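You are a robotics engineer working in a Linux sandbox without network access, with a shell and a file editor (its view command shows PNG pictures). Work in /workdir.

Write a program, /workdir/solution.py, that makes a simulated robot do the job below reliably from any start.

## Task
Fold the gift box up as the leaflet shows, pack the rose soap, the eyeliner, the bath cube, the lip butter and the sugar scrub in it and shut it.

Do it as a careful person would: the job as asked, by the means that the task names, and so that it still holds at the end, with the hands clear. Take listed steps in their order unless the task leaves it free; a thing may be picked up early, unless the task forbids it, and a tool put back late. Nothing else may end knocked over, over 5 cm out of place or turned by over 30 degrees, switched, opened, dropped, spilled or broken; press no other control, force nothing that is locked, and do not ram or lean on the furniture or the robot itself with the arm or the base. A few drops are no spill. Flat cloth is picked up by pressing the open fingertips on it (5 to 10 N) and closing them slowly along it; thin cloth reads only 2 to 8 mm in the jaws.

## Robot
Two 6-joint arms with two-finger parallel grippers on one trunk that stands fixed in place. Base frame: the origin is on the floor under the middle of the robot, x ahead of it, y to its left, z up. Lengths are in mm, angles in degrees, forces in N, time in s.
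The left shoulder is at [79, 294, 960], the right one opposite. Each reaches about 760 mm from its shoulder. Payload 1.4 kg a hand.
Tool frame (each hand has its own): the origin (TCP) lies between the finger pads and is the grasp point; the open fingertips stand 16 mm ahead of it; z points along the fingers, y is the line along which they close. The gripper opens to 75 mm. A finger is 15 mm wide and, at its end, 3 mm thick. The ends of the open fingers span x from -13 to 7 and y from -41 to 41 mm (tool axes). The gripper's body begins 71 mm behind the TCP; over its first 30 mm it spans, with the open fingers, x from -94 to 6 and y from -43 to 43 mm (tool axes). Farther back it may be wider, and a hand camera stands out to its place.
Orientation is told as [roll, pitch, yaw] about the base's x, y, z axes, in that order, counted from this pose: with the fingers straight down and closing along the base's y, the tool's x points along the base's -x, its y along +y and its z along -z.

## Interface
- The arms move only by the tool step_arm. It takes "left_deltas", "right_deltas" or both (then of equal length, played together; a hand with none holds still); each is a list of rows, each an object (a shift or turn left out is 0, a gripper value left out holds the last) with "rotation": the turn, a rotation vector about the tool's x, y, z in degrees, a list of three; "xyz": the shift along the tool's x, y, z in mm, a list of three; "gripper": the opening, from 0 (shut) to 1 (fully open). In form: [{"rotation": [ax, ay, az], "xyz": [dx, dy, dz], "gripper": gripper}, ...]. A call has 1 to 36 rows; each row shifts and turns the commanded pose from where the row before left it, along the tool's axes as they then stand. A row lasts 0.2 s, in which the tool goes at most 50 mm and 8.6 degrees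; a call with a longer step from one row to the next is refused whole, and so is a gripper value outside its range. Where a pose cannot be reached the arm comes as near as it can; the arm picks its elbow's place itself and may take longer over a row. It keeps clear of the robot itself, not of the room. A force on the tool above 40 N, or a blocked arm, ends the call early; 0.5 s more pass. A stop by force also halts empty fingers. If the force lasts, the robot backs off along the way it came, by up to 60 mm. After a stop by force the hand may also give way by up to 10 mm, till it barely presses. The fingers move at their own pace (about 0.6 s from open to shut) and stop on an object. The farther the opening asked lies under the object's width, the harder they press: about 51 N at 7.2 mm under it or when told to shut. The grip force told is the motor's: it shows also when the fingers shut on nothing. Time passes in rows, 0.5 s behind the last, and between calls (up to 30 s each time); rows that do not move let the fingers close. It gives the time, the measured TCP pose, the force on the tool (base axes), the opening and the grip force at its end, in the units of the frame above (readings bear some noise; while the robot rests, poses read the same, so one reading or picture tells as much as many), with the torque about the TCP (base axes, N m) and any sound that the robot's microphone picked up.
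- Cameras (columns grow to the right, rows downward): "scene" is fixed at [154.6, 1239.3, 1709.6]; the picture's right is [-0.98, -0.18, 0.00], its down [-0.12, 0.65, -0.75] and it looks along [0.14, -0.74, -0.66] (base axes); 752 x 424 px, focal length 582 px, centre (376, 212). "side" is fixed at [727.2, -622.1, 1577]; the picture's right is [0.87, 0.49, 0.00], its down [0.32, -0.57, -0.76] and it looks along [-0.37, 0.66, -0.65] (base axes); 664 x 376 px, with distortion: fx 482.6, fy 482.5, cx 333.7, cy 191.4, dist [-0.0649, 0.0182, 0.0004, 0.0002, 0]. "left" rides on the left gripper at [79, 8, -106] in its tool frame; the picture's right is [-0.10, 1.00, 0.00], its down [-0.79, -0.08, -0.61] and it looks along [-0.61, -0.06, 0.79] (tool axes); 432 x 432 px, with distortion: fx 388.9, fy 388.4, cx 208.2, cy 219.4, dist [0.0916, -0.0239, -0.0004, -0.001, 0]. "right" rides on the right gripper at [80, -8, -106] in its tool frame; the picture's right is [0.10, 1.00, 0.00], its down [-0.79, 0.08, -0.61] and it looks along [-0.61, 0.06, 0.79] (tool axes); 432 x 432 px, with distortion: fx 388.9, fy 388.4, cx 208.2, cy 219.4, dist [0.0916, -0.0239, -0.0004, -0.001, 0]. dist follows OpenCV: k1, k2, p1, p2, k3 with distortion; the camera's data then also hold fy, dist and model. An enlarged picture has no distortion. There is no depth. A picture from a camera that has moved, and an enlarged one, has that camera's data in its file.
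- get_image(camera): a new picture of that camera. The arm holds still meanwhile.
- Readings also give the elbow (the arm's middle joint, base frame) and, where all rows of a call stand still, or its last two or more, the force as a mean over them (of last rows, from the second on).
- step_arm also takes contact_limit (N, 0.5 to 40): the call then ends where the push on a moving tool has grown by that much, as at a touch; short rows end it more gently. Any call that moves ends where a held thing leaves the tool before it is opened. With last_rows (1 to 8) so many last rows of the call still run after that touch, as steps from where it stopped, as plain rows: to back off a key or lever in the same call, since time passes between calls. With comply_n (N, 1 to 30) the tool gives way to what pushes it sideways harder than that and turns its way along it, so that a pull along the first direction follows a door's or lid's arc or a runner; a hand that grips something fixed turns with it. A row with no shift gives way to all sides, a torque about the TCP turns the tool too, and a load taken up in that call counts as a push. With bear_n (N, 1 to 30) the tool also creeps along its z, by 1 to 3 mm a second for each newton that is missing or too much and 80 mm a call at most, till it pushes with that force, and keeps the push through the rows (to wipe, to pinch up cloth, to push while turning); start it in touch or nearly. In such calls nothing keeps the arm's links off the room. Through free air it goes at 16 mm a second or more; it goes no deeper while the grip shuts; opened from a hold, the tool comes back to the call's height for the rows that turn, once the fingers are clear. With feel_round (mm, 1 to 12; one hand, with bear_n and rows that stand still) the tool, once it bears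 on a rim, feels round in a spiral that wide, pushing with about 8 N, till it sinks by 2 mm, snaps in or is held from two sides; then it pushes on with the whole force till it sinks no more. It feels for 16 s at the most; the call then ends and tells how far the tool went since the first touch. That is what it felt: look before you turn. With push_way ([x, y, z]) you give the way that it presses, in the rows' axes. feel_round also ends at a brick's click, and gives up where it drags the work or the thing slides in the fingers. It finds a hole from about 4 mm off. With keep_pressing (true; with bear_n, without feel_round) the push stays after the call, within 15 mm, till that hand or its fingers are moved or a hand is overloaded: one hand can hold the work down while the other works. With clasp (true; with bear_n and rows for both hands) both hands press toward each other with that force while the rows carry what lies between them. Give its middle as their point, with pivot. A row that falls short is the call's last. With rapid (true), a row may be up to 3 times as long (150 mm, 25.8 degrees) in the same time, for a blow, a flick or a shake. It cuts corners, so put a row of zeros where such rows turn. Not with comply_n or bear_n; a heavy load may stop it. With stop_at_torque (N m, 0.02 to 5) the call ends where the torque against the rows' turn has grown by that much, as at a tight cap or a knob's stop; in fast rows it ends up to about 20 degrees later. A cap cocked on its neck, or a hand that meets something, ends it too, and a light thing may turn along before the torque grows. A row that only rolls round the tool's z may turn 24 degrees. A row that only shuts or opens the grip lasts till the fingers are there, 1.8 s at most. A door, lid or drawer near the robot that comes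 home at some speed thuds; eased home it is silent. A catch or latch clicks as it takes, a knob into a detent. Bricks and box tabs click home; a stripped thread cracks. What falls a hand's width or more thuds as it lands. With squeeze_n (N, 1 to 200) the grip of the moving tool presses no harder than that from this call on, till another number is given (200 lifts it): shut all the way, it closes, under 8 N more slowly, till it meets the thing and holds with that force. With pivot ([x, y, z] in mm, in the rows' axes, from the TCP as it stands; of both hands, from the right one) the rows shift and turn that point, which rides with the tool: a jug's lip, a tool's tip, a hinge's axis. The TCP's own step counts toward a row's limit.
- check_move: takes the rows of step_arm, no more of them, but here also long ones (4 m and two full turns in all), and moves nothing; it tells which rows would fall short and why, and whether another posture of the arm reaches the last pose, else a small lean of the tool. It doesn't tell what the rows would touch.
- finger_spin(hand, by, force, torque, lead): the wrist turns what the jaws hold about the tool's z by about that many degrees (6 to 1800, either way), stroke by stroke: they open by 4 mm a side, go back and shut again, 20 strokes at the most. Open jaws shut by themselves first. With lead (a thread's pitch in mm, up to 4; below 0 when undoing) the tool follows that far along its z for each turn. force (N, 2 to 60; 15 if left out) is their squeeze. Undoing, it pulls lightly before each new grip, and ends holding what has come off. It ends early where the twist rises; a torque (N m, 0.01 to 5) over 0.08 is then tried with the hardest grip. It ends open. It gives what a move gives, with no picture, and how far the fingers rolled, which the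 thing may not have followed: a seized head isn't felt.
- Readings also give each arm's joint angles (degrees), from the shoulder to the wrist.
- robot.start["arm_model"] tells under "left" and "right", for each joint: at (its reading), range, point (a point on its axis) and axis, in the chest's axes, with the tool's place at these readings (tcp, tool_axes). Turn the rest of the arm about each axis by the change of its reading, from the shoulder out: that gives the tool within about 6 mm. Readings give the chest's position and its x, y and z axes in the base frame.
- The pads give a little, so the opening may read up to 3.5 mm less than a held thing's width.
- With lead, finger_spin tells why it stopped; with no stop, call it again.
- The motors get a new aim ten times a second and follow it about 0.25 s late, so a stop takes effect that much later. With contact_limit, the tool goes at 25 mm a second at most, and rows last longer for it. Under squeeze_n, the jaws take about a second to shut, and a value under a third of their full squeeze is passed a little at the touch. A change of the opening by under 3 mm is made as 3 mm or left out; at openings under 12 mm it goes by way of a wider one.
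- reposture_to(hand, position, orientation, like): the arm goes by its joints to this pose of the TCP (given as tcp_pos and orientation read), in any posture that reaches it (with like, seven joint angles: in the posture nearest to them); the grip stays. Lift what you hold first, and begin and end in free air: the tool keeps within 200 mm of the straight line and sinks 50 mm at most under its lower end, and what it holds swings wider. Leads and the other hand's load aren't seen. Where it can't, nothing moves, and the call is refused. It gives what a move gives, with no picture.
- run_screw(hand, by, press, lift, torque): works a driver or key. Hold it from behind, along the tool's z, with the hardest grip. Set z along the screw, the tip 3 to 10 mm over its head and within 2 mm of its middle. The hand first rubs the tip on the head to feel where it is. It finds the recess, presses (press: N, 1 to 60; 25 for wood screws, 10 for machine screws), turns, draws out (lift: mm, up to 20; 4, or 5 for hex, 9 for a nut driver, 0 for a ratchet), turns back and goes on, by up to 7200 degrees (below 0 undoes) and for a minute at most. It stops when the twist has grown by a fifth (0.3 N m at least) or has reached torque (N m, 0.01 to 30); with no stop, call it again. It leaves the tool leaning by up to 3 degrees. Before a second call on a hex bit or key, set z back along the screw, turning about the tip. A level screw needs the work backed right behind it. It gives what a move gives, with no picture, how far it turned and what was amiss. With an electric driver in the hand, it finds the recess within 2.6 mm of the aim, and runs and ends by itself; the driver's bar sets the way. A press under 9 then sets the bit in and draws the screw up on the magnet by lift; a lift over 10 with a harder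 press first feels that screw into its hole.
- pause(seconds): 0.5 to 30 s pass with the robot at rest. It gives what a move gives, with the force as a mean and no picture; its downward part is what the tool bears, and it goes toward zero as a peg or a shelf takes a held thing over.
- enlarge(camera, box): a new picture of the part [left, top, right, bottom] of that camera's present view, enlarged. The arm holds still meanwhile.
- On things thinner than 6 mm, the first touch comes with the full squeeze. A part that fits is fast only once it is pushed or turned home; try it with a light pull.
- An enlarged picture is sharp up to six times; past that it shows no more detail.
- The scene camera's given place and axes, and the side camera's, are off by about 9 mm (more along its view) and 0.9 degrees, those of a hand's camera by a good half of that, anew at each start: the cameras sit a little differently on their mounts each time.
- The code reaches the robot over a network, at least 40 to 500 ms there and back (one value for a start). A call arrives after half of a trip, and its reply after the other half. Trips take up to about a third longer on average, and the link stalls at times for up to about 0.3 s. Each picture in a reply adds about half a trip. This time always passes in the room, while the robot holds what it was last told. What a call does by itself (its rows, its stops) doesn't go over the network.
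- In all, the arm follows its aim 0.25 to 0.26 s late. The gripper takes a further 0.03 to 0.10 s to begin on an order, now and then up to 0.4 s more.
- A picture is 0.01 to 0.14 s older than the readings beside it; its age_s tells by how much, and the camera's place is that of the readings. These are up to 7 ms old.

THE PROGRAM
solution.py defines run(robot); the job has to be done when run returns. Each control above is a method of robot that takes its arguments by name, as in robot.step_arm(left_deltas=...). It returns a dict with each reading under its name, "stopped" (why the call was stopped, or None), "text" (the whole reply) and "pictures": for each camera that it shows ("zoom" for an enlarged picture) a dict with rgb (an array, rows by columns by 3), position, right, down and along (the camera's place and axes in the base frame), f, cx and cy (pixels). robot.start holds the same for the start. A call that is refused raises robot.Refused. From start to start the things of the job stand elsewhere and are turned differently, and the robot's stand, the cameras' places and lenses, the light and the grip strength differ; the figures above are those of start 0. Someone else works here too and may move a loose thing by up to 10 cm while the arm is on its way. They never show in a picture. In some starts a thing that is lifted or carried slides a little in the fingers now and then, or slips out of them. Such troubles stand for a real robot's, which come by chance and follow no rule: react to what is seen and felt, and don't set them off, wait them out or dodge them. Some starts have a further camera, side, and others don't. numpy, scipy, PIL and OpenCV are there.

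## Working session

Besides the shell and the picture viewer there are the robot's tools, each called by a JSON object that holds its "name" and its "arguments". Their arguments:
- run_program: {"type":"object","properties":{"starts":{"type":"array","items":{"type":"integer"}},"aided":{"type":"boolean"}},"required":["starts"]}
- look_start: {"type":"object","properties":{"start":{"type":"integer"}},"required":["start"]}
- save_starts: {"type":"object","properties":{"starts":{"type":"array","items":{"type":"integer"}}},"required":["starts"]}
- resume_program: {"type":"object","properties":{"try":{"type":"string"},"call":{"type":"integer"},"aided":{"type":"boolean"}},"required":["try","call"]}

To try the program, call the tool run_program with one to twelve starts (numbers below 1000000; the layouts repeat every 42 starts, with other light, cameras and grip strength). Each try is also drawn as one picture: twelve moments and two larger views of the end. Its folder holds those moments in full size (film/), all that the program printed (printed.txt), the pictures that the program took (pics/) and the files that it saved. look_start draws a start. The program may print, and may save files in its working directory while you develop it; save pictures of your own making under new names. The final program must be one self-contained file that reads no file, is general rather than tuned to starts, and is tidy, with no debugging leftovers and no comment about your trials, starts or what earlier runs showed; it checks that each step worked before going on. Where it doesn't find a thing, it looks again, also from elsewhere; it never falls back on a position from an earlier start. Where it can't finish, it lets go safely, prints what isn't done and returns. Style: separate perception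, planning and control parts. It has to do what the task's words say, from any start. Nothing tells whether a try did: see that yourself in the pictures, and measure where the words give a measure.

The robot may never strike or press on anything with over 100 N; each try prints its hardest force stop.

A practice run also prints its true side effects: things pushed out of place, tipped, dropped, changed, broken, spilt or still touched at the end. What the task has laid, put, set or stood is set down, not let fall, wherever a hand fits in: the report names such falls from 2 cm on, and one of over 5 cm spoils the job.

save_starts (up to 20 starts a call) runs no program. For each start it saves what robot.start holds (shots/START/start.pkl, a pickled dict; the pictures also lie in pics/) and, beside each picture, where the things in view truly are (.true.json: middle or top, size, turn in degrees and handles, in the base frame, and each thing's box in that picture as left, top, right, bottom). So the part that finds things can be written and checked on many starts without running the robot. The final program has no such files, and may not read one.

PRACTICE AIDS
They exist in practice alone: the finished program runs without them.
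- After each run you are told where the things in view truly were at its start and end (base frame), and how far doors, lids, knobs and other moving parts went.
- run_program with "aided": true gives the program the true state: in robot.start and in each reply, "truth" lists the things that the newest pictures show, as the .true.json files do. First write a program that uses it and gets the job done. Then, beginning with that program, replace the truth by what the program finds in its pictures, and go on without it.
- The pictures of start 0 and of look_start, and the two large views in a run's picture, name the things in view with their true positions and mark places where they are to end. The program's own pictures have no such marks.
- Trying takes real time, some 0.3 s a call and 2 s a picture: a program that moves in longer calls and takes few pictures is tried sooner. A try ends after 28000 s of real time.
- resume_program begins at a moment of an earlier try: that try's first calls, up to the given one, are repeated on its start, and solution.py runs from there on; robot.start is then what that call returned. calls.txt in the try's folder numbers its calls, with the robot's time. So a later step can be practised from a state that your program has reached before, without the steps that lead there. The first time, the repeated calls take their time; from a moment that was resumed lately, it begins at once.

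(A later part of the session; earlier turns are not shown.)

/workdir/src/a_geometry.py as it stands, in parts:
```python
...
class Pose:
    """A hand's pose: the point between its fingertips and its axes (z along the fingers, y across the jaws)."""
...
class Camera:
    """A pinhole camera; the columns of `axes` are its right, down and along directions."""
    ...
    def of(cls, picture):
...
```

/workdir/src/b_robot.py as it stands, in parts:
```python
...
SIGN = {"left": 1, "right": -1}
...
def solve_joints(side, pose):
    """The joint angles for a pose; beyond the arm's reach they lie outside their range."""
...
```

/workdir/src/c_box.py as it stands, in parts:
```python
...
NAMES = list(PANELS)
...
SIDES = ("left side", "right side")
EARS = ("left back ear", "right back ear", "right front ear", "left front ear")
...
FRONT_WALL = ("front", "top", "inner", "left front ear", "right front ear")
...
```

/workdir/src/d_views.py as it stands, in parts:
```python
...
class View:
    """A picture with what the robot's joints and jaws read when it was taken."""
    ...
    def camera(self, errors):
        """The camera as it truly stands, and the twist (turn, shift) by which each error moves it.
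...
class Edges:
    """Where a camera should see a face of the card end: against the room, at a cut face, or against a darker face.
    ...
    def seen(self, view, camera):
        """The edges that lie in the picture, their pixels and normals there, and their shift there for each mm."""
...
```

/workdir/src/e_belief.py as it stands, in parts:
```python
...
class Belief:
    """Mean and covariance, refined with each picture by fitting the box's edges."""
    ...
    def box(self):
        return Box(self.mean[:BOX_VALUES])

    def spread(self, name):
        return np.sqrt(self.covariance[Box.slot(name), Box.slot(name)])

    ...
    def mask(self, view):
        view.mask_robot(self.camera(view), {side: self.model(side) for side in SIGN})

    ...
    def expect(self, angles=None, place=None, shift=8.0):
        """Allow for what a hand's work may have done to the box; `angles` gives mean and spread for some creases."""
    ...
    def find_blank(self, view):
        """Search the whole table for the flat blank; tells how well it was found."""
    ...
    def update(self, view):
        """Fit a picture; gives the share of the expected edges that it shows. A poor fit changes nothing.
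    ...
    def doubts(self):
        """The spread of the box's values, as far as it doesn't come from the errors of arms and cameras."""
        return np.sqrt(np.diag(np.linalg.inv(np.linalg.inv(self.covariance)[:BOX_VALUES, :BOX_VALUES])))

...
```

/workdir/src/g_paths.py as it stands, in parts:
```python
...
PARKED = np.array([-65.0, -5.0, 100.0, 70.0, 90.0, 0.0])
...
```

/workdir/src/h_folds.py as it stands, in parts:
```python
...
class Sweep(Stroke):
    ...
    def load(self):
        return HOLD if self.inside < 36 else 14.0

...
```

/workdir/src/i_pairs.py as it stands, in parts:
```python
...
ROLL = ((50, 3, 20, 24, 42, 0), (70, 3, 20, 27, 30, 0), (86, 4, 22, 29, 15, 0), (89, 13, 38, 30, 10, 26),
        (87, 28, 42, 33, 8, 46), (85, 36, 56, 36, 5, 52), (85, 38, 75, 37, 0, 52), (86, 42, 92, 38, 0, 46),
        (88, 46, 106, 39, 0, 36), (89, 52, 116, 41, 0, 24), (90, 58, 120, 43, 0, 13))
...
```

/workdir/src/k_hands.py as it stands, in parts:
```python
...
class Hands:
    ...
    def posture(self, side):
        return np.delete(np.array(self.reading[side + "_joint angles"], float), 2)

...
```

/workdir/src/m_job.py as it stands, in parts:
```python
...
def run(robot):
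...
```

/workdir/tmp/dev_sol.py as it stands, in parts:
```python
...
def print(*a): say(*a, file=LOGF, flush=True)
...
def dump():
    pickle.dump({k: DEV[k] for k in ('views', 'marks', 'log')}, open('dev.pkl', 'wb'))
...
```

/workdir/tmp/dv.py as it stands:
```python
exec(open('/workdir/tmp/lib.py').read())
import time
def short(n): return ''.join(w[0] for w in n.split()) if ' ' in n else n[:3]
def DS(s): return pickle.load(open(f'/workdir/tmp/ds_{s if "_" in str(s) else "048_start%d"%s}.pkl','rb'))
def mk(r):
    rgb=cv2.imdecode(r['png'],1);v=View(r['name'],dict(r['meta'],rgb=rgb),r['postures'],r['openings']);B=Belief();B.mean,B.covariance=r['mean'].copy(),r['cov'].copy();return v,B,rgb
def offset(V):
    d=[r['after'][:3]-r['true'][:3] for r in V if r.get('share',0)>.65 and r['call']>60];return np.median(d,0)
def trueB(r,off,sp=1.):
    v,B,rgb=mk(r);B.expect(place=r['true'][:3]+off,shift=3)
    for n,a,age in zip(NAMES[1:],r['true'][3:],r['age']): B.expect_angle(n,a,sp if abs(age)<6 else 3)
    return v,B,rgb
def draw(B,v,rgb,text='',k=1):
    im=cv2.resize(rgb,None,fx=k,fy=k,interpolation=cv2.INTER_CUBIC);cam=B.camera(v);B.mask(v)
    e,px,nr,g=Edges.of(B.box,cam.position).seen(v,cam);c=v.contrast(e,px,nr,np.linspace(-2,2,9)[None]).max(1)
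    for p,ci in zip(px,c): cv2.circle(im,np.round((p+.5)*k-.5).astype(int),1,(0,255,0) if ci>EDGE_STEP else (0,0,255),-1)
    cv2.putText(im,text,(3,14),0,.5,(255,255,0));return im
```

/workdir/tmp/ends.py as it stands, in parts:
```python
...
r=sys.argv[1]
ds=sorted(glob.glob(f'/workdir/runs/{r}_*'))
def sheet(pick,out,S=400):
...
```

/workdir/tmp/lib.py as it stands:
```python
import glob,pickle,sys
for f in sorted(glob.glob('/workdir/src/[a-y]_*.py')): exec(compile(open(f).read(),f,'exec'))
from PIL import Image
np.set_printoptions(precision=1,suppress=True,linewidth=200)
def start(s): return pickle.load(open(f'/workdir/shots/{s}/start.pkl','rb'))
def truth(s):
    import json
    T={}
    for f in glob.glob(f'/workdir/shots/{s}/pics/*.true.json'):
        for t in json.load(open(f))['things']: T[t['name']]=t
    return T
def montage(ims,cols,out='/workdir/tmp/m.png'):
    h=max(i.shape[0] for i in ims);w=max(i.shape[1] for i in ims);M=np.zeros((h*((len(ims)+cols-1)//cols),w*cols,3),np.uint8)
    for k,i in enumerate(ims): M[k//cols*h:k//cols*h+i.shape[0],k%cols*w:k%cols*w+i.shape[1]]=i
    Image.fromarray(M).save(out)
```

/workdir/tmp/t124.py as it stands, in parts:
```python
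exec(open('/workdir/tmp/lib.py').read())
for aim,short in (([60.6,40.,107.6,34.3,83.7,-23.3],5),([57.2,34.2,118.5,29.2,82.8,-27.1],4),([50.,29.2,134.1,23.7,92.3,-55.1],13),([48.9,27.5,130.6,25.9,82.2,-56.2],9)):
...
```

View /workdir/tmp/v722.png

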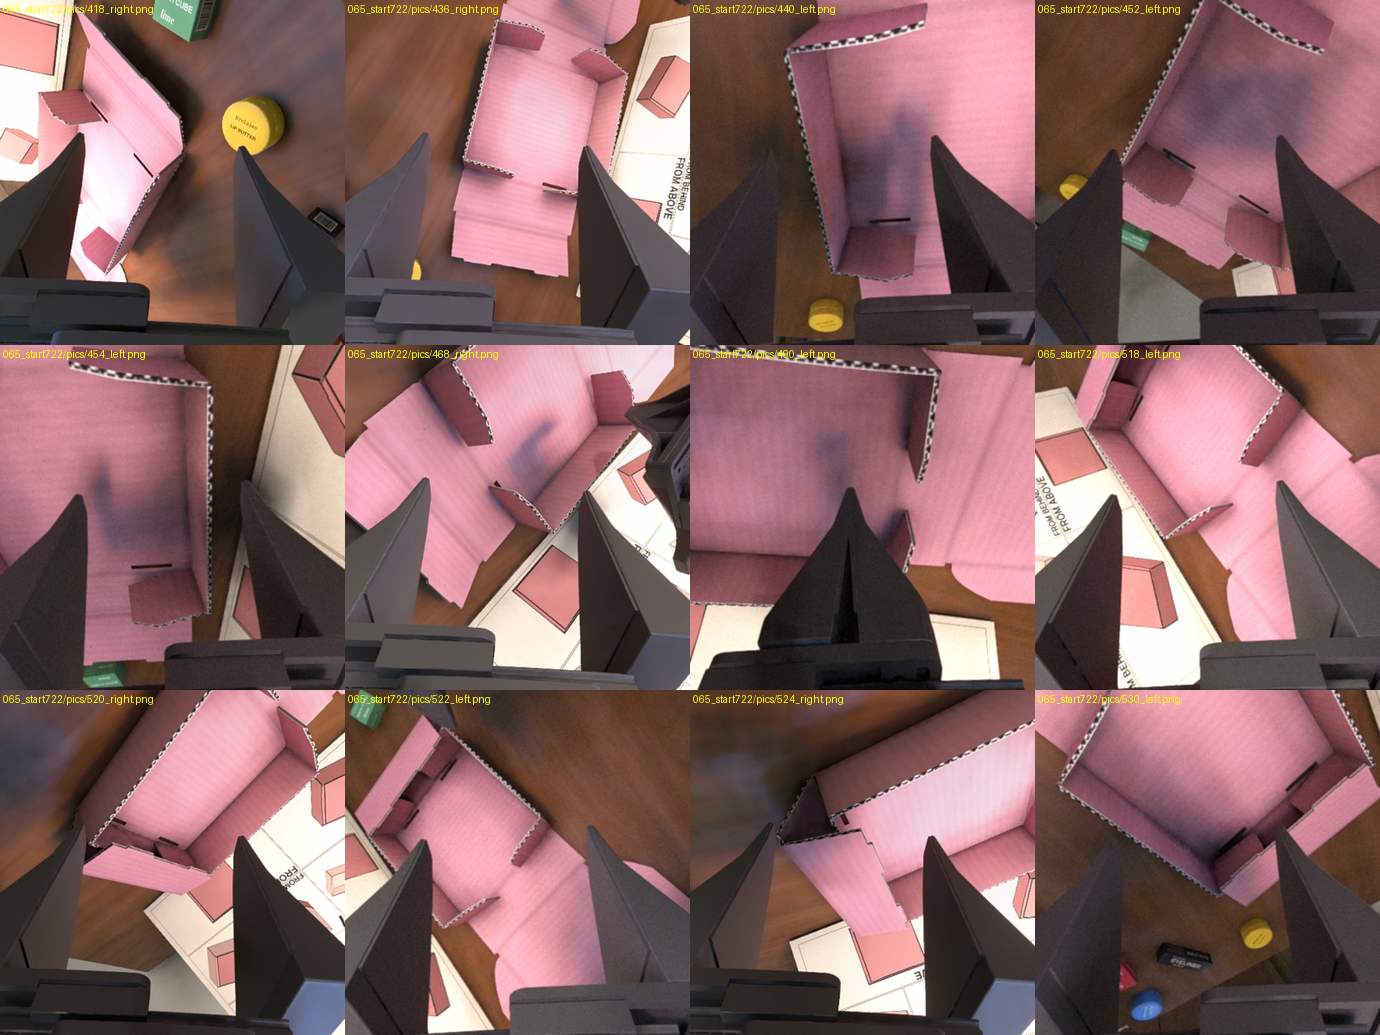

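```bash
cd /workdir && cat src/d_views.py; cat runs/065_start722/pics/520_right.json; cat runs/065_start722/pics/516_zoom.json
```

```text
# ======================================================================================
# Perception: pictures
# ======================================================================================

FINGER_CORNERS = np.array([[9, -2, 3], [9, 5, 3], [-9, -2, 3], [-9, 5, 3], [9, 29, -62], [-58, -2, -54], [-96, -2, -78],
                           [-96, 24, -78], [9, -2, -80], [9, 30, -80]], float)
FINGERTIP = np.array([7.0, 1.5, 0.0])
PINK = np.array([1, -2, 1], np.float32)


def between(values, low, high, soft):
    """1 well inside a range, 0 well outside it."""
    return np.clip(np.minimum(values - low, high - values) / soft + 0.5, 0, 1)


class View:
    """A picture with what the robot's joints and jaws read when it was taken."""

    def __init__(self, name, picture, postures, openings):
        self.name, self.told, self.postures, self.openings = name, Camera.of(picture), postures, openings
        if name in SIGN:
            hand = hand_pose(name, postures[name])
            self.mount = Pose((self.told.position - hand.point) @ hand.axes, hand.axes.T @ self.told.axes)
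        self.rgb = cv2.GaussianBlur(picture["rgb"].astype(np.float32), (0, 0), 0.8)
        self.tone = np.ascontiguousarray(self.rgb[..., 2])
        glare = np.clip((self.tone - 205) / 50, 0, 1) * (self.rgb[..., 0] > 242) * (self.rgb[..., 1] < 0.93 * self.tone)
        self.pinkness = cv2.blur(np.log(self.rgb + 8) @ PINK + 0.2 * glare, (3, 3))
        relative = (self.rgb + 8) / cv2.GaussianBlur(self.rgb + 8, (0, 0), 4)
        self.detail = np.dstack([relative @ PINK, relative[..., 1]])
        self.free = np.ones_like(self.tone)

    def camera(self, errors):
        """The camera as it truly stands, and the twist (turn, shift) by which each error moves it.

        A camera has six errors of its mount: shift and turn. A hand's camera has its arm's errors before these.
        """
        camera, twists = self.told, []
        if self.name in SIGN:
            model, posture = ArmModel(self.name, errors), self.postures[self.name]
            pose = model.pose(posture)
            camera = camera.placed(pose.at(self.mount.point), pose.axes @ self.mount.axes)
            twists = model.twists(posture)
        camera = camera.nudged(errors[-6:])
        twists += [[0, 0, 0, *axis] for axis in camera.axes.T]
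        twists += [np.radians([*axis, *cross(camera.position, axis)]) for axis in camera.axes.T]
        return camera, np.array(twists)

    def moved(self, postures):
        """The view that this hand's camera would have with the arms in other postures, for planning."""
        view = copy.copy(self)
        view.postures = postures
        return view

    def mask_robot(self, camera, models):
        """Mark the pixels that the robot may cover."""
        self.free = np.ones_like(self.tone)
        plate = np.array(list(itertools.product(*PLATE.T)))
        if camera.depth(plate).min() > 40:
            cv2.fillConvexPoly(self.free, camera.hull(plate), 0)
        for side, model in models.items():
            if side == self.name:
                pose = model.pose(self.postures[side])
                for jaw in (-1, 1):
                    corners = (FINGER_CORNERS + Y * self.openings[side] / 2) * [1, jaw, 1] @ pose.axes.T + pose.point
                    outline = camera.hull(corners)
                    cv2.fillConvexPoly(self.free, outline, 0)
                    cv2.polylines(self.free, [outline], True, 0, 8)
                self.free[-int(0.2 * camera.size[1]):] = 0
                continue
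            centres = model.spheres(self.postures[side], self.openings[side])
            for pixel, depth, radius in zip(camera.project(centres), camera.depth(centres), RADII):
                if depth > 40:
                    cv2.circle(self.free, pixel.astype(int), int((radius + 10) * camera.focal[0] / depth), 0, -1)

    def usable(self, camera, pixels):
        return camera.shows(pixels) & (sample_image(self.free, pixels) > 0.99)

    def contrast(self, edges, pixels, normals, shifts):
        """How well the picture shows some edges when they are shifted along their normals: about 1 where it does."""
        places = pixels[:, None] + shifts[..., None] * normals[:, None]
        taps = np.array([[s * normals + t * normals[:, ::-1] * [1, -1] for t in (-2.5, 0, 2.5)] for s in (-1.3, 1.3)])
        before, after = sample_image(self.detail, places + taps[..., None, :]).mean(1)
        weights = np.stack([5 * (edges.kind != SHADE), edges.shade * np.choose(edges.kind, (2, 0, 3))], 1)
        card = between(sample_image(self.pinkness, places - 3.5 * normals[:, None]), 0.3, np.inf, 0.14)
        return ((before - after) * weights[:, None]).sum(-1) * card

    def fingertip(self, pixel):
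        """The end of a finger that stands dark against the card near a pixel, or None."""
        left, top = np.maximum(np.round(pixel).astype(int) - 28, 0)
        tone, pinkness = (image[top:top + 56, left:left + 56] for image in (self.tone, self.pinkness))
        card = (pinkness > 0.33) & (tone > 75)
        if not card[:4].all() or card[:40, [0, -1]].mean() < 0.9:
            return None
        level = (np.median(tone[:4]) + tone.min()) / 2
        count, labels = cv2.connectedComponents((tone < level).astype(np.uint8))
        rows, columns = np.nonzero(labels)
        if count != 2 or not 6 < rows.min() < 44:
            return None
        end = rows < rows.min() + 4
        return np.array([left + columns[end].mean(), top + rows.min() - 0.5])


def rim_points(corners, inset, count=14):
    """Pairs of points just inside and just outside a convex outline."""
    inside, outside = [], []
    for a, b in zip(corners, np.roll(corners, -1, 0)):
        along, inward = unit(b - a), corners.mean(0) - a
        inward = unit(inward - along * (inward @ along))
        points = a + np.outer((np.arange(count) + 0.5) / count, b - a)
        inside.append(points + inset * inward)
        outside.append(points - inset * inward)
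    return np.vstack(inside), np.vstack(outside)


def outline_scores(view, camera, image, inside, outside, places, cap=1.0):
    """For each place of a rigid thing, how much higher the image is inside its outline than outside: -1 to 1."""
    a, b = (camera.project(put(points, places)) for points in (inside, outside))
    step = np.clip((sample_image(image, a) - sample_image(image, b)) / cap, -1, 1)
    return (step * view.usable(camera, a) * view.usable(camera, b)).mean(1)


def narrow_down(scores_at, centre, reach, step, insets):
    """Where an outline scores best, and its score. The best places of a coarse grid are followed through finer ones."""
    places = grid(centre, reach, step)
    for inset in insets:
        scores = scores_at(places, inset)
        best, step = places[np.argsort(-scores)[:60]], np.divide(step, 2)
        places = np.unique(np.vstack([grid(place, step, step) for place in best]), axis=0)
    return best[0], scores.max()


def _edge_samples():
    """Rows of panel, point, outward direction and crease (0 for a cut edge), every 6 mm along all edges."""
    rows = []

    def add(name, line, outward_of, crease=0):
        for a, b in zip(map(flat, line), map(flat, line[1:])):
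            outward = unit(cross(b - a, UP))
            outward *= np.sign(outward @ outward_of(a))
            count = max(1, round(np.linalg.norm(b - a) / 6))
            rows.extend((INDEX[name], a + (b - a) * (i + 0.5) / count, outward, crease) for i in range(count))

    for name, panel in PANELS.items():
        middle = flat(np.mean(panel.outline, 0))
        for line in panel.cut:
            add(name, line, lambda point: point - middle)
        if panel.parent:
            add(name, panel.outline[:2], lambda point: -flat(panel.outward), INDEX[name])
            add(panel.parent, panel.outline[:2], lambda point: flat(panel.outward), INDEX[name])
    for slot in SLOTS:
        add("base", slot + slot[:1], lambda point: flat(np.mean(slot, 0)) - point)
    return [np.array(column) for column in zip(*rows)]


EDGE_PANEL, EDGE_POINT, EDGE_OUTWARD, EDGE_CREASE = _edge_samples()
BELOW = np.eye(len(NAMES), dtype=bool)  # BELOW[a, b]: panel b moves with the crease of panel a
for _name in NAMES[1:]:
    BELOW[:, INDEX[_name]] |= BELOW[:, INDEX[PANELS[_name].parent]]
OUTLINE, CUT_FACE, SHADE = range(3)


@dataclass
class Edges:
    """Where a camera should see a face of the card end: against the room, at a cut face, or against a darker face.

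    The less a face looks upward, the darker it is; `shade` tells by how much the far side of an edge is darker.
    """
    panel: np.ndarray
    points: np.ndarray
    away: np.ndarray
    kind: np.ndarray
    shade: np.ndarray
    cut: np.ndarray

    @classmethod
    def of(cls, box, eye, panels=None):
        chosen = slice(None) if panels is None else panels[EDGE_PANEL]
        panel, cut = EDGE_PANEL[chosen], EDGE_CREASE[chosen] == 0
        inner = np.sign(box.in_panels(eye[None])[:, 2])
        faces = box.rotations[:, :, 2] * inner
        outward, face = np.einsum("nij,nj->ni", box.rotations[panel], EDGE_OUTWARD[chosen]), faces[panel]
        mitre = np.tan(np.radians(np.r_[0, np.clip(box.values[3:], 0, 110)] / 2))[EDGE_CREASE[chosen], None] * CARD / 2
        middle = box.carry(panel, EDGE_POINT[chosen]) - outward * mitre * np.where(inner[panel] > 0, 1, -0.4)
        sight = unit(eye - middle)
        facing, cut_seen = (face * sight).sum(1), (outward * sight).sum(1) * cut
        away = unit(outward * facing[:, None] - face * (outward * sight).sum(1, keepdims=True) + 1e-9)
        near, far = middle + face * CARD / 2, middle - face * CARD / 2
        within = box.crossings(eye, np.where(cut[:, None], near, middle) - 1.2 * away)
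        beyond = box.crossings(eye, np.where(cut_seen[:, None] > 0, far, near) + away * (2.5 - cut[:, None]))
        open_air, gap = np.isinf(beyond.min(0)), beyond.min(0)
        shown = (within.argmin(0) == panel) & np.isfinite(within.min(0)) & ((gap > 0) | ~cut & (gap > -12))
        behind = np.where(open_air, 0, faces[beyond.argmin(0), 2].clip(0))
        shade, slot, strip = face[:, 2].clip(0) - behind, cut & (panel == 0), cut_seen > 0.35
        kind = np.select([slot, open_air, strip], [SHADE, OUTLINE, CUT_FACE], SHADE)
        shade = np.select([slot, strip], [1, face[:, 2].clip(0)], shade)
        first = shown & ((kind != SHADE) | (np.where(cut, np.abs(shade), shade) > 0.3))
        second = strip & ~slot & ~open_air & (gap > 1) & (box.crossings(eye, middle + outward).min(0) > -2)
        parts = ((panel, panel), (near, far), (away, -away), (kind, 0 * kind + CUT_FACE), (shade, behind), (cut, cut))
        return cls(*[np.concatenate([a[first], b[second]]) for a, b in parts])

    def only(self, keep):
        return Edges(*[values[keep] for values in vars(self).values()])

    def seen(self, view, camera):
        """The edges that lie in the picture, their pixels and normals there, and their shift there for each mm."""
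        pixels = camera.project(self.points)
        keep = view.usable(camera, pixels) & (camera.depth(self.points) > 40)
        edges = self.only(keep)
        slopes = (camera.project(edges.points[:, None] + np.eye(3)) - pixels[keep, None]).transpose(0, 2, 1)
        normals = unit(np.einsum("nij,nj->ni", slopes, edges.away) + 1e-9)
        return edges, pixels[keep], normals, np.einsum("ni,nij->nj", normals, slopes)


def box_twists(box):
    """The twist by which each of the box's values moves the panels below it."""
    twists = [[0, 0, 0, *X], [0, 0, 0, *Y], np.radians([*UP, *cross(box.centre, UP)])]
    for name in NAMES[1:]:
        panel = PANELS[name]
        axis = box.rotations[INDEX[name]] @ cross(flat(panel.outward), UP)
        twists.append(np.radians([*axis, *cross(box.on(name, *panel.hinge), axis)]))
    return np.array(twists)


def twist_slopes(points, gradients, twists):
    """Change of measurements with given gradients when their points are moved by each twist."""
    return np.hstack([np.cross(points, gradients), gradients]) @ twists.T
{"position": [249.2, 104.3, 979.9], "right": [0.3727, 0.8019, 0.4671], "down": [0.4084, -0.5937, 0.6933], "along": [0.8333, -0.0676, -0.5487], "f": 388.9, "cx": 208.2, "cy": 219.4, "fy": 388.4, "dist": [0.0916, -0.0239, -0.0004, -0.001, 0], "model": "radial", "age_s": 0.116}{"position": [-4.0, 767.0, 1518.1], "right": [-0.9074, -0.4203, 0.0], "down": [-0.3189, 0.6885, -0.6513], "along": [0.2738, -0.591, -0.7588], "f": 779.6, "cx": 546.1, "cy": 208.6, "age_s": 0.098}
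```

{"name": "save_starts", "arguments": {"starts": [722,715]}}

```text
shots/722: start.pkl, pics/000_scene.true.json, pics/000_right.true.json, pics/000_left.true.json, pics/000_side.true.json
shots/715: start.pkl, pics/000_scene.true.json, pics/000_right.true.json, pics/000_left.true.json, pics/000_side.true.json
```

```bash
cd /workdir && cat src/c_box.py; ls runs/065_start722/pics | grep png | sort -n | head -40 | tr '\n' ' '; sed -n 1,60p tmp/t55.py
```

```text
# ======================================================================================
# Models: the box
# ======================================================================================
# The flat blank has the axes u (to the box's right) and v (to its back); w is across the card.

CARD = 3.0
FLOOR_Z = TABLE_Z + CARD


@dataclass(frozen=True, eq=False)
class Panel:
    """A convex panel. Its first side is the crease to its parent; `cut` lists its cut edges as polylines."""
    parent: str
    hinge: tuple
    outward: tuple
    outline: tuple
    cut: tuple

    def mirrored(self, parent):
        def flip(points):
            return tuple((-u, v) for u, v in points)
        return Panel(parent, *flip((self.hinge, self.outward)), flip(self.outline), tuple(map(flip, self.cut)))


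def _panels():
    def both(*lines):
        return lines + tuple(tuple((-u, v) for u, v in line) for line in lines)

    def trapezium(a, b):
        return ((-a[0], a[1]), a, b, (-b[0], b[1]))

    def ear(s):
        rim = ((132.7, 84.6 * s), (132.7, 123.5 * s), (122.4, 143.5 * s), (84.4, 143.5 * s), (84.4, 84.6 * s))
        return Panel("right side", (108.0, 83.2 * s), (0, s), ((84.4, 83.2 * s), (132.7, 83.2 * s)) + rim[1:-1], (rim,))

    wing = ((77.6, 145.7), (85.9, 147.7), (94.7, 153.3), (104.6, 164.0), (113.3, 177.8), (122.2, 195.8),
            (122.2, 278.6), (77.6, 296.3))
    right = {
        "side": Panel("base", (81.5, 0.0), (1, 0), ((81.5, -84.6), (81.5, 84.6), (134.6, 84.6), (134.6, -84.6)),
                      (((134.6, -84.6), (134.6, 84.6)),)),
        "front ear": ear(-1), "back ear": ear(1),
        "wing": Panel("lid", (76.8, 237.0), (1, 0), wing[-1:] + wing[:-1], (wing,))}
    panels = {
        "base": Panel(None, (0.0, 0.0), (0, 1), trapezium((81.5, -86.5), (81.5, 86.5)), ()),
        "front": Panel("base", (0.0, -86.5), (0, -1), trapezium((82.8, -86.5), (82.8, -141.0)),
                       both(((82.8, -88.0), (82.8, -141.0)))),
        "top": Panel("front", (0.0, -139.5), (0, -1), trapezium((79.0, -139.5), (79.0, -146.3)), ()),
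        "inner": Panel("top", (0.0, -146.3), (0, -1), trapezium((79.0, -146.3), (76.0, -197.4)),
                       both(((79.0, -146.3), (76.0, -197.4), (63.0, -197.4)), ((60.1, -200.5), (29.5, -200.5)))
                       + (((26.0, -197.4), (-26.0, -197.4)),)),
        "back": Panel("base", (0.0, 86.5), (0, 1), trapezium((81.7, 86.5), (81.7, 139.8)),
                      both(((81.7, 88.0), (81.7, 139.8)))),
        "lid": Panel("back", (0.0, 139.5), (0, 1), trapezium((77.4, 139.5), (77.4, 302.4)), ()),
        "tuck": Panel("lid", (0.0, 302.4), (0, 1), trapezium((72.1, 302.4), (60.5, 347.3)),
                      (((72.1, 304.0), (60.5, 347.3), (-60.5, 347.3), (-72.1, 304.0)),))}
    for name, panel in right.items():
        panels["right " + name] = panel
        panels["left " + name] = panel.mirrored(panel.parent.replace("right", "left"))
    return panels


PANELS = _panels()
NAMES = list(PANELS)
INDEX = {name: i for i, name in enumerate(NAMES)}
SIDES = ("left side", "right side")
EARS = ("left back ear", "right back ear", "right front ear", "left front ear")
WINGS = ("left wing", "right wing")
FRONT_WALL = ("front", "top", "inner", "left front ear", "right front ear")
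SLOTS = [((s * 26.8, -81.7), (s * 62.5, -81.7), (s * 62.5, -78.0), (s * 26.8, -78.0)) for s in (1, -1)]
_PLANES = [polygon_planes(panel.outline) for panel in PANELS.values()]
SIDE_NORMALS = np.array([np.resize(n, (8, 2)) for n, _ in _PLANES])
SIDE_OFFSETS = np.array([np.resize(d, 8) for _, d in _PLANES])


class Box:
    """The box's state: x, y and yaw of its base, then the angle of each crease."""

    def __init__(self, values):
        self.values = np.array(values, float)
        self.axes = turn(UP * self.values[2])
        self.centre = flat(self.values, TABLE_Z + CARD / 2)
        rotations, origins = [self.axes], [self.centre]
        for name, angle in zip(NAMES[1:], self.values[3:]):
            panel = PANELS[name]
            rotation, origin = rotations[INDEX[panel.parent]], origins[INDEX[panel.parent]]
            hinge = flat(panel.hinge)
            bent = rotation @ turn([panel.outward[1] * angle, -panel.outward[0] * angle, 0])
            rotations.append(bent)
            origins.append(origin + (rotation - bent) @ hinge)
        self.rotations, self.origins = np.array(rotations), np.array(origins)

    @classmethod
    def blank(cls, x, y, yaw):
        return cls([x, y, yaw] + [0] * (len(NAMES) - 1))

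    @staticmethod
    def slot(name):
        return 2 + INDEX[name]

    def __getitem__(self, name):
        return self.values[self.slot(name)]

    @property
    def place(self):
        return self.values[:3]

    def moved(self, place):
        return Box(np.concatenate([place, self.values[3:]]))

    def bent(self, angles):
        values = self.values.copy()
        for name, angle in angles.items():
            values[self.slot(name)] = angle
        return Box(values)

    def at(self, u, v, height=0.0):
        """A point in the base's axes, at a height over the table."""
        return flat(self.centre + self.axes @ [u, v, 0], TABLE_Z + height)

    def local(self, points):
        return (points - flat(self.centre, TABLE_Z)) @ self.axes

    def level(self, place):
        """What a thing at a place lies on: the box's floor or the table."""
        return FLOOR_Z if np.abs(self.local(flat(place))[:2]).max() < 80 else TABLE_Z

    def on(self, name, u, v, w=0.0):
        """Where a point of the flat blank is now."""
        return self.origins[INDEX[name]] + self.rotations[INDEX[name]] @ [u, v, w]

    def carry(self, owners, points):
        return self.origins[owners] + np.einsum("nij,nj->ni", self.rotations[owners], points)

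    def in_panels(self, points):
        """Points in the axes of each panel: panels x 3 x points."""
        return self.rotations.transpose(0, 2, 1) @ (np.ascontiguousarray(points.T) - self.origins[..., None])

    @staticmethod
    def beyond_outline(local):
        """How far points, given for each panel, lie outside its outline."""
        return (SIDE_NORMALS @ local[:, :2] - SIDE_OFFSETS[..., None]).max(1)

    def distances(self, points):
        """Distance of points to each panel: panels x points."""
        local = self.in_panels(points)
        return np.sqrt(np.maximum(self.beyond_outline(local), 0)**2 + local[:, 2]**2) - CARD / 2

    def crossings(self, eye, points):
        """Where the rays from `eye` through points meet each panel, in mm behind the points (inf: not at all)."""
        start = self.in_panels(eye[None])
        way = self.in_panels(points) - start
        share = -start[:, 2] / np.where(np.abs(way[:, 2]) < 1e-6, 1e-6, way[:, 2])
        hit = (self.beyond_outline(start + way * share[:, None]) < 0) & (share > 0)
        return np.where(hit, (share - 1) * np.linalg.norm(points - eye, axis=1), np.inf)

    def corners(self, names=NAMES):
        return np.vstack([self.origins[INDEX[name]] + PANELS[name].outline @ self.rotations[INDEX[name], :, :2].T
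                          for name in names])


# ======================================================================================
# Models: the other things on the table
# ======================================================================================

LEAFLET_SLOPE = np.array([cosd(60), 0.0, sind(60)])
LEAFLET = np.array([TABLE_Z * UP + s * 203 * Y + h * 293 * LEAFLET_SLOPE
                    for s, h in ((-1, 0), (1, 0), (1, 1), (-1, 1))])


def beyond_leaflet(points, place):
    """Distance to the wedge that the leaflet's stand fills."""
    local = (points - flat(place, TABLE_Z)) @ turn(UP * place[2])
    depth, width, _ = LEAFLET[2]
    return np.max([local @ cross(LEAFLET_SLOPE, Y), local[..., 0] - depth - 15, np.abs(local[..., 1]) - width], 0)


@dataclass(eq=False)
class Gift:
    """A gift: its size and range of hues (none for black), and once it is found its place (x, y, yaw) and level."""
    name: str
    size: tuple
    round: bool
    hues: tuple
    place: np.ndarray = None
    level: float = TABLE_Z
    set_down: bool = False

    @property
    def radius(self):
        return self.size[0] / 2 if self.round else np.hypot(*self.size[:2]) / 2

    @property
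    def period(self):
        return 90 if self.size[0] == self.size[1] else 180

    @property
    def middle(self):
        return flat(self.place, self.level + self.size[2] / 2)

    def found(self, place, level):
        """Take a new place; of the turns that look alike, the one nearest to the last is kept."""
        if self.place is not None:
            place = flat(place, self.place[2] + (0 if self.round else wrap(place[2] - self.place[2], self.period)))
        self.place, self.level = place, level

    def rim(self):
        """Points around its foot and the outward directions there, in its own axes."""
        if self.round:
            outward = np.array([heading(angle) for angle in range(0, 360, 15)])
            return outward * self.radius, outward
        outward = np.repeat([X, Y, -X, -Y], 6, 0)
        along = np.cross(UP, outward) * np.tile(np.linspace(-0.8, 0.8, 6), 4)[:, None]
        return (outward + along) * self.size / 2, outward

    def top(self, places):
        """Points around its top and in the middle, when it lies on the table at each of some places."""
        return put(np.r_[self.rim()[0], [[0, 0, 0]]] + UP * (TABLE_Z + self.size[2]), places)

    def distance(self, points):
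        local = (points - flat(self.place, self.level)) @ turn(UP * self.place[2])
        if self.round:
            local = np.stack([np.hypot(local[..., 0], local[..., 1]), 0 * local[..., 0], local[..., 2]], -1)
        high = np.multiply(self.size, [0.5, 0.5, 1])
        return beyond_box(local, high * [-1, -1, 0], high)


def all_gifts():
    return [Gift("rose soap", (60, 40, 20), False, (305, 361)), Gift("eyeliner", (75, 20, 18), False, None),
            Gift("bath cube", (38, 38, 20), False, (85, 200)), Gift("lip butter", (38, 38, 19), True, (33, 70)),
            Gift("sugar scrub", (42, 42, 20), True, (200, 232))]


class Table:
    """The part of the table that is known to be there: between the things on it, about square to the robot."""
    DIRECTIONS = np.array([heading(side + skew) for side in range(0, 360, 90) for skew in (-8, 0, 8)])

    def __init__(self, box, leaflet, gifts):
        middles = [gift.middle for gift in gifts]
        points = np.vstack([box.corners(["base"]), box.at(0, 220), put(LEAFLET, leaflet), middles])
        self.reaches = (points @ self.DIRECTIONS.T).max(0)

    def beyond(self, points):
        return (points @ self.DIRECTIONS.T - self.reaches).max(-1)
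000_left.png 000_right.png 000_scene.png 000_side.png 001_scene.png 002_side.png 003_left.png 004_right.png 007_left.png 010_left.png 013_left.png 015_left.png 018_left.png 020_left.png 024_right.png 027_right.png 029_right.png 032_right.png 034_right.png 037_right.png 040_zoom.png 041_scene.png 044_right.png 046_left.png 047_scene.png 051_scene.png 053_right.png 054_scene.png 057_scene.png 062_left.png 064_left.png 067_left.png 069_left.png 071_left.png 074_left.png 076_left.png 078_left.png 081_left.png 083_left.png 085_left.png exec(open('/workdir/tmp/t54.py').read().split('if __name__')[0])
ims=[]
for a in sys.argv[2:]:
    s,key=a.split('/');s=int(s) if s.isdigit() else s;G,off=groups(s);ks=list(G);i=ks.index(int(key));g=G[ks[i]];B,T,age=prior(g,truth_of(G[ks[i-1]])[0] if i else None);doubt=[n for n in NAMES[1:] if B.spread(n)>DOUBT]
    for r in (g*9)[:int(sys.argv[1])]:
        v,_,rgb=mk(r);sh=B.update(v);im=draw(B,v,rgb,'%s %d %.2f'%(s,r['call'],sh))
        for n in doubt:
            ev=B.evidence.get(n,0)
            if np.ndim(ev) and (n,) in SWEEPS:
                for c,col in zip((ev[:,0]-ev[:,0].max(),ev[:,1]),((255,255,0),(0,255,255))): cv2.polylines(im,[np.c_[SWEEPS[n,]*3,380-c*3].astype(np.int32)],False,col)
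                x=int(T[Box.slot(n)]*3);cv2.line(im,(x,340),(x,430),(255,0,0));cv2.line(im,(0,380),(380,380),(128,128,128))
        ims.append(cv2.resize(im,(432,im.shape[0]*432//im.shape[1]),interpolation=cv2.INTER_AREA))
montage(ims,4)
```

```bash
cd /workdir && grep -n "def draw" -A12 tmp/t54.py; cat > tmp/rp.py <<'E'
# replay the pictures of a clean run
exec(open('/workdir/tmp/lib.py').read())
import json,os
class Run:
    def __init__(s,run):
        s.d='/workdir/runs/'+run; st=start(int(run.split('start')[1])); s.st=st
        s.q0={k:np.delete(np.array(st[k+'_joint angles'],float),2) for k in SIGN}
        s.mount={k:View(k,st['pictures'][k],s.q0,{k:75 for k in SIGN}).mount for k in SIGN}
        s.files=sorted([f[:-4] for f in os.listdir(s.d+'/pics') if f.endswith('png')],key=lambda f:int(f.split('_')[0]))
    def view(s,f,opening=75):
        p={k:(np.array(v) if isinstance(v,list) else v) for k,v in json.load(open(f'{s.d}/pics/{f}.json')).items()}
        p['rgb']=np.array(Image.open(f'{s.d}/pics/{f}.png').convert('RGB')); n=f.split('_')[1].replace('zoom','scene')
        q={k:PARKED for k in SIGN}
        if n in SIGN:
            c=Camera.of(p); ax=c.axes@s.mount[n].axes.T
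            u,_,vt=np.linalg.svd(ax); ax=u@vt
            q[n]=solve_joints(n,Pose(c.position-ax@s.mount[n].point,ax))
        v=View(n,p,q,{k:opening for k in SIGN}); v.raw=p['rgb']; v.f=f
        return v
    def between(s,a,b): return [f for f in s.files if a<=int(f.split('_')[0])<=b]
    def calibrate(s):
        B=Belief(); v=s.view('001_scene'); B.find_blank(v); 
        for f in ['001_scene']+s.between(5,40): B.update(s.view(f))
        return B
def draw(B,v,label=''):
    cam=B.camera(v); im=v.raw.copy(); B.mask(v); e,px,_,_=Edges.of(B.box,cam.position).seen(v,cam)
    for p in px: cv2.circle(im,p.astype(int),1,(0,255,0),-1)
    cv2.putText(im,v.f+' '+label,(3,14),0,0.5,(255,255,0)); return cv2.resize(im,(432,im.shape[0]*432//im.shape[1]),interpolation=cv2.INTER_AREA)
def bstr(B): return '%s '%B.box.place+' '.join('%s=%.0f~%.0f'%(''.join(w[0] for w in n.split()) if ' ' in n else n[:3],B.box[n],B.spread(n)) for n in NAMES[1:] if abs(B.box[n])>3 or B.spread(n)>3)
E
cat > tmp/t131.py <<'E'
exec(open('/workdir/tmp/rp.py').read())
R=Run('065_start722'); B=R.calibrate(); print(bstr(B))
B.expect({**{n:(85,4) for n in SIDES+EARS},'front':(3,3),'top':(3,2),'inner':(18,5)},place=np.array([483,139,20.]),shift=15)
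for f in R.between(450,468): print(f,'%.2f'%B.update(R.view(f)),bstr(B))
pickle.dump((B.mean,B.covariance),open('/workdir/tmp/b722.pkl','wb'))
for locked in (True,False):
    C=copy.deepcopy(B)
    C.expect({name: (angle, 3) for name, angle in zip(FRONT_WALL + SIDES, ROLL[-1][:3] + (88,) * 4)})
    C.expect(dict(zip(FRONT_WALL,((90, 2), (90, 2), (90, 2)) if locked else ((55, 20), (27, 5), (68, 20)))))
    ims=[]
    for f in R.between(516,540):
        v=R.view(f); s=C.update(v); print(locked,f,'%.2f'%s,bstr(C),C.doubts()[:6]); ims.append(draw(C,v,'%.2f'%s))
    montage(ims,4,'/workdir/tmp/m%d.png'%locked)
E
python3 tmp/t131.py
```

```text
[395.8 254.2  40.6] 
450_zoom 0.00 [483. 139.  20.] inn=18~5 rs=85~4 ls=85~4 rfe=85~4 lfe=85~4 rbe=85~4 lbe=85~4
452_left 0.73 [476.9 138.2  20.5] top=3~2 inn=19~4 rs=82~1 ls=85~1 rfe=83~2 lfe=87~2 rbe=85~4 lbe=85~1
454_left 0.71 [482.3 137.7  20.3] fro=3~2 top=3~2 inn=19~4 rs=81~1 ls=85~1 rfe=83~1 lfe=87~2 rbe=79~1 lbe=84~1
465_zoom 0.00 [482.3 137.7  20.3] fro=3~2 top=3~2 inn=19~4 rs=81~1 ls=85~1 rfe=83~1 lfe=87~2 rbe=79~1 lbe=84~1
468_right 0.65 [480.6 134.4  19.8] top=3~2 inn=20~3 rs=81~1 ls=84~0 rfe=83~1 lfe=88~1 rbe=79~1 lbe=84~1 rw=0~15
True 516_zoom 0.00 [480.6 134.4  19.8] fro=90~2 top=90~2 inn=90~2 rs=88~3 ls=88~3 rfe=88~3 lfe=88~3 rbe=79~1 lbe=84~1 rw=0~15 [11.3 11.3  4.   2.   2.   2. ]
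True 518_left 0.58 [480.6 134.4  19.8] fro=90~2 top=90~2 inn=90~2 rs=88~3 ls=88~3 rfe=88~3 lfe=88~3 rbe=79~1 lbe=84~1 rw=0~15 [11.3 11.3  4.   2.   2.   2. ]
True 520_right 0.68 [474.2 146.3  19.2] fro=90~2 top=90~2 inn=90~2 rs=88~1 ls=85~1 rfe=88~3 lfe=88~3 rbe=79~15 lbe=84~1 rw=0~15 [1.4 1.8 0.4 1.5 2.  2. ]
True 522_left 0.48 [474.2 146.3  19.2] fro=90~2 top=90~2 inn=90~2 rs=88~1 ls=85~1 rfe=88~3 lfe=88~3 rbe=79~15 lbe=84~1 rw=0~15 [1.4 1.8 0.4 1.5 2.  2. ]
True 524_right 0.49 [474.2 146.3  19.2] fro=90~2 top=90~2 inn=90~2 rs=88~1 ls=85~1 rfe=88~3 lfe=88~3 rbe=79~15 lbe=84~1 rw=0~15 [1.4 1.8 0.4 1.5 2.  2. ]
True 528_zoom 0.00 [474.2 146.3  19.2] fro=90~2 top=90~2 inn=90~2 rs=88~1 ls=85~1 rfe=88~3 lfe=88~3 rbe=79~15 lbe=84~1 rw=0~15 [1.4 1.8 0.4 1.5 2.  2. ]
True 530_left 0.58 [474.2 146.3  19.2] fro=90~2 top=90~2 inn=90~2 rs=88~1 ls=85~1 rfe=88~3 lfe=88~3 rbe=79~15 lbe=84~1 rw=0~15 [1.4 1.8 0.4 1.5 2.  2. ]
True 532_left 0.64 [474.4 146.2  19.1] fro=90~1 top=90~2 inn=90~2 rs=88~1 ls=86~0 rfe=88~3 lfe=88~3 rbe=79~15 lbe=84~1 rw=0~15 [0.8 1.4 0.2 1.3 2.  2. ]
True 534_left 0.61 [474.6 145.9  19.1] fro=90~1 top=90~2 inn=90~2 rs=88~1 ls=86~0 rfe=88~3 lfe=88~3 rbe=79~15 lbe=84~1 rw=0~15 [0.7 1.3 0.2 1.3 2.  2. ]
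True 536_left 0.55 [474.6 145.9  19.1] fro=90~1 top=90~2 inn=90~2 rs=88~1 ls=86~0 rfe=88~3 lfe=88~3 rbe=79~15 lbe=84~1 rw=0~15 [0.7 1.3 0.2 1.3 2.  2. ]
True 539_zoom 0.00 [474.6 145.9  19.1] fro=90~1 top=90~2 inn=90~2 rs=88~1 ls=86~0 rfe=88~3 lfe=88~3 rbe=79~15 lbe=84~1 rw=0~15 [0.7 1.3 0.2 1.3 2.  2. ]
False 516_zoom 0.00 [480.6 134.4  19.8] fro=55~20 top=27~5 inn=68~20 rs=88~3 ls=88~3 rfe=88~3 lfe=88~3 rbe=79~1 lbe=84~1 rw=0~15 [11.3 11.3  4.  20.   5.  20. ]
False 518_left 0.78 [481.3 126.5  19.2] fro=55~20 top=27~5 inn=68~20 rs=88~1 ls=85~0 rfe=89~1 lfe=88~3 rbe=78~0 lbe=84~1 rw=4~3 [ 0.8  0.9  0.2 20.   5.  20. ]
False 520_right 0.75 [481.3 127.1  19.2] fro=55~20 top=27~5 inn=68~20 rs=88~1 ls=85~0 rfe=89~1 lfe=88~3 rbe=78~0 lbe=84~1 rw=4~3 [ 0.6  0.6  0.1 20.   5.  20. ]
False 522_left 0.77 [480.8 126.6  19.2] fro=55~20 top=27~5 inn=68~20 rs=88~0 ls=85~0 rfe=89~15 lfe=101~2 rbe=78~0 lbe=84~0 rw=3~2 [ 0.5  0.5  0.1 20.   5.  20. ]
False 524_right 0.66 [480.8 126.6  19.2] fro=55~20 top=27~5 inn=68~20 rs=88~0 ls=85~0 rfe=89~15 lfe=101~2 rbe=78~0 lbe=84~0 rw=3~2 [ 0.5  0.5  0.1 20.   5.  20. ]
False 528_zoom 0.00 [480.8 126.6  19.2] fro=55~20 top=27~5 inn=68~20 rs=88~0 ls=85~0 rfe=89~15 lfe=101~2 rbe=78~0 lbe=84~0 rw=3~2 [ 0.5  0.5  0.1 20.   5.  20. ]
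False 530_left 0.71 [481.2 127.3  19.2] fro=55~20 top=27~5 inn=68~20 rs=88~0 ls=85~0 rfe=89~15 lfe=101~1 rbe=78~0 lbe=84~0 rw=3~2 [ 0.4  0.4  0.1 20.   5.  20. ]
False 532_left 0.88 [481.2 127.3  19.2] fro=55~20 top=27~5 inn=68~20 rs=88~0 ls=85~0 rfe=89~15 lfe=101~15 rbe=78~0 lbe=84~0 rw=3~2 [ 0.4  0.4  0.1 20.   5.  20. ]
False 534_left 0.82 [481.2 127.3  19.2] fro=55~20 top=27~5 inn=68~20 rs=88~0 ls=85~0 rfe=89~15 lfe=101~15 rbe=78~0 lbe=84~0 rw=3~2 [ 0.3  0.4  0.1 20.   5.  20. ]
False 536_left 0.81 [481.3 127.4  19.2] fro=55~20 top=27~5 inn=68~20 rs=88~0 ls=85~0 rfe=89~15 lfe=101~15 rbe=78~0 lbe=84~0 rw=3~2 [ 0.3  0.4  0.1 20.   5.  20. ]
False 539_zoom 0.00 [481.3 127.4  19.2] fro=55~20 top=27~5 inn=68~20 rs=88~0 ls=85~0 rfe=89~15 lfe=101~15 rbe=78~0 lbe=84~0 rw=3~2 [ 0.3  0.4  0.1 20.   5.  20. ]
```

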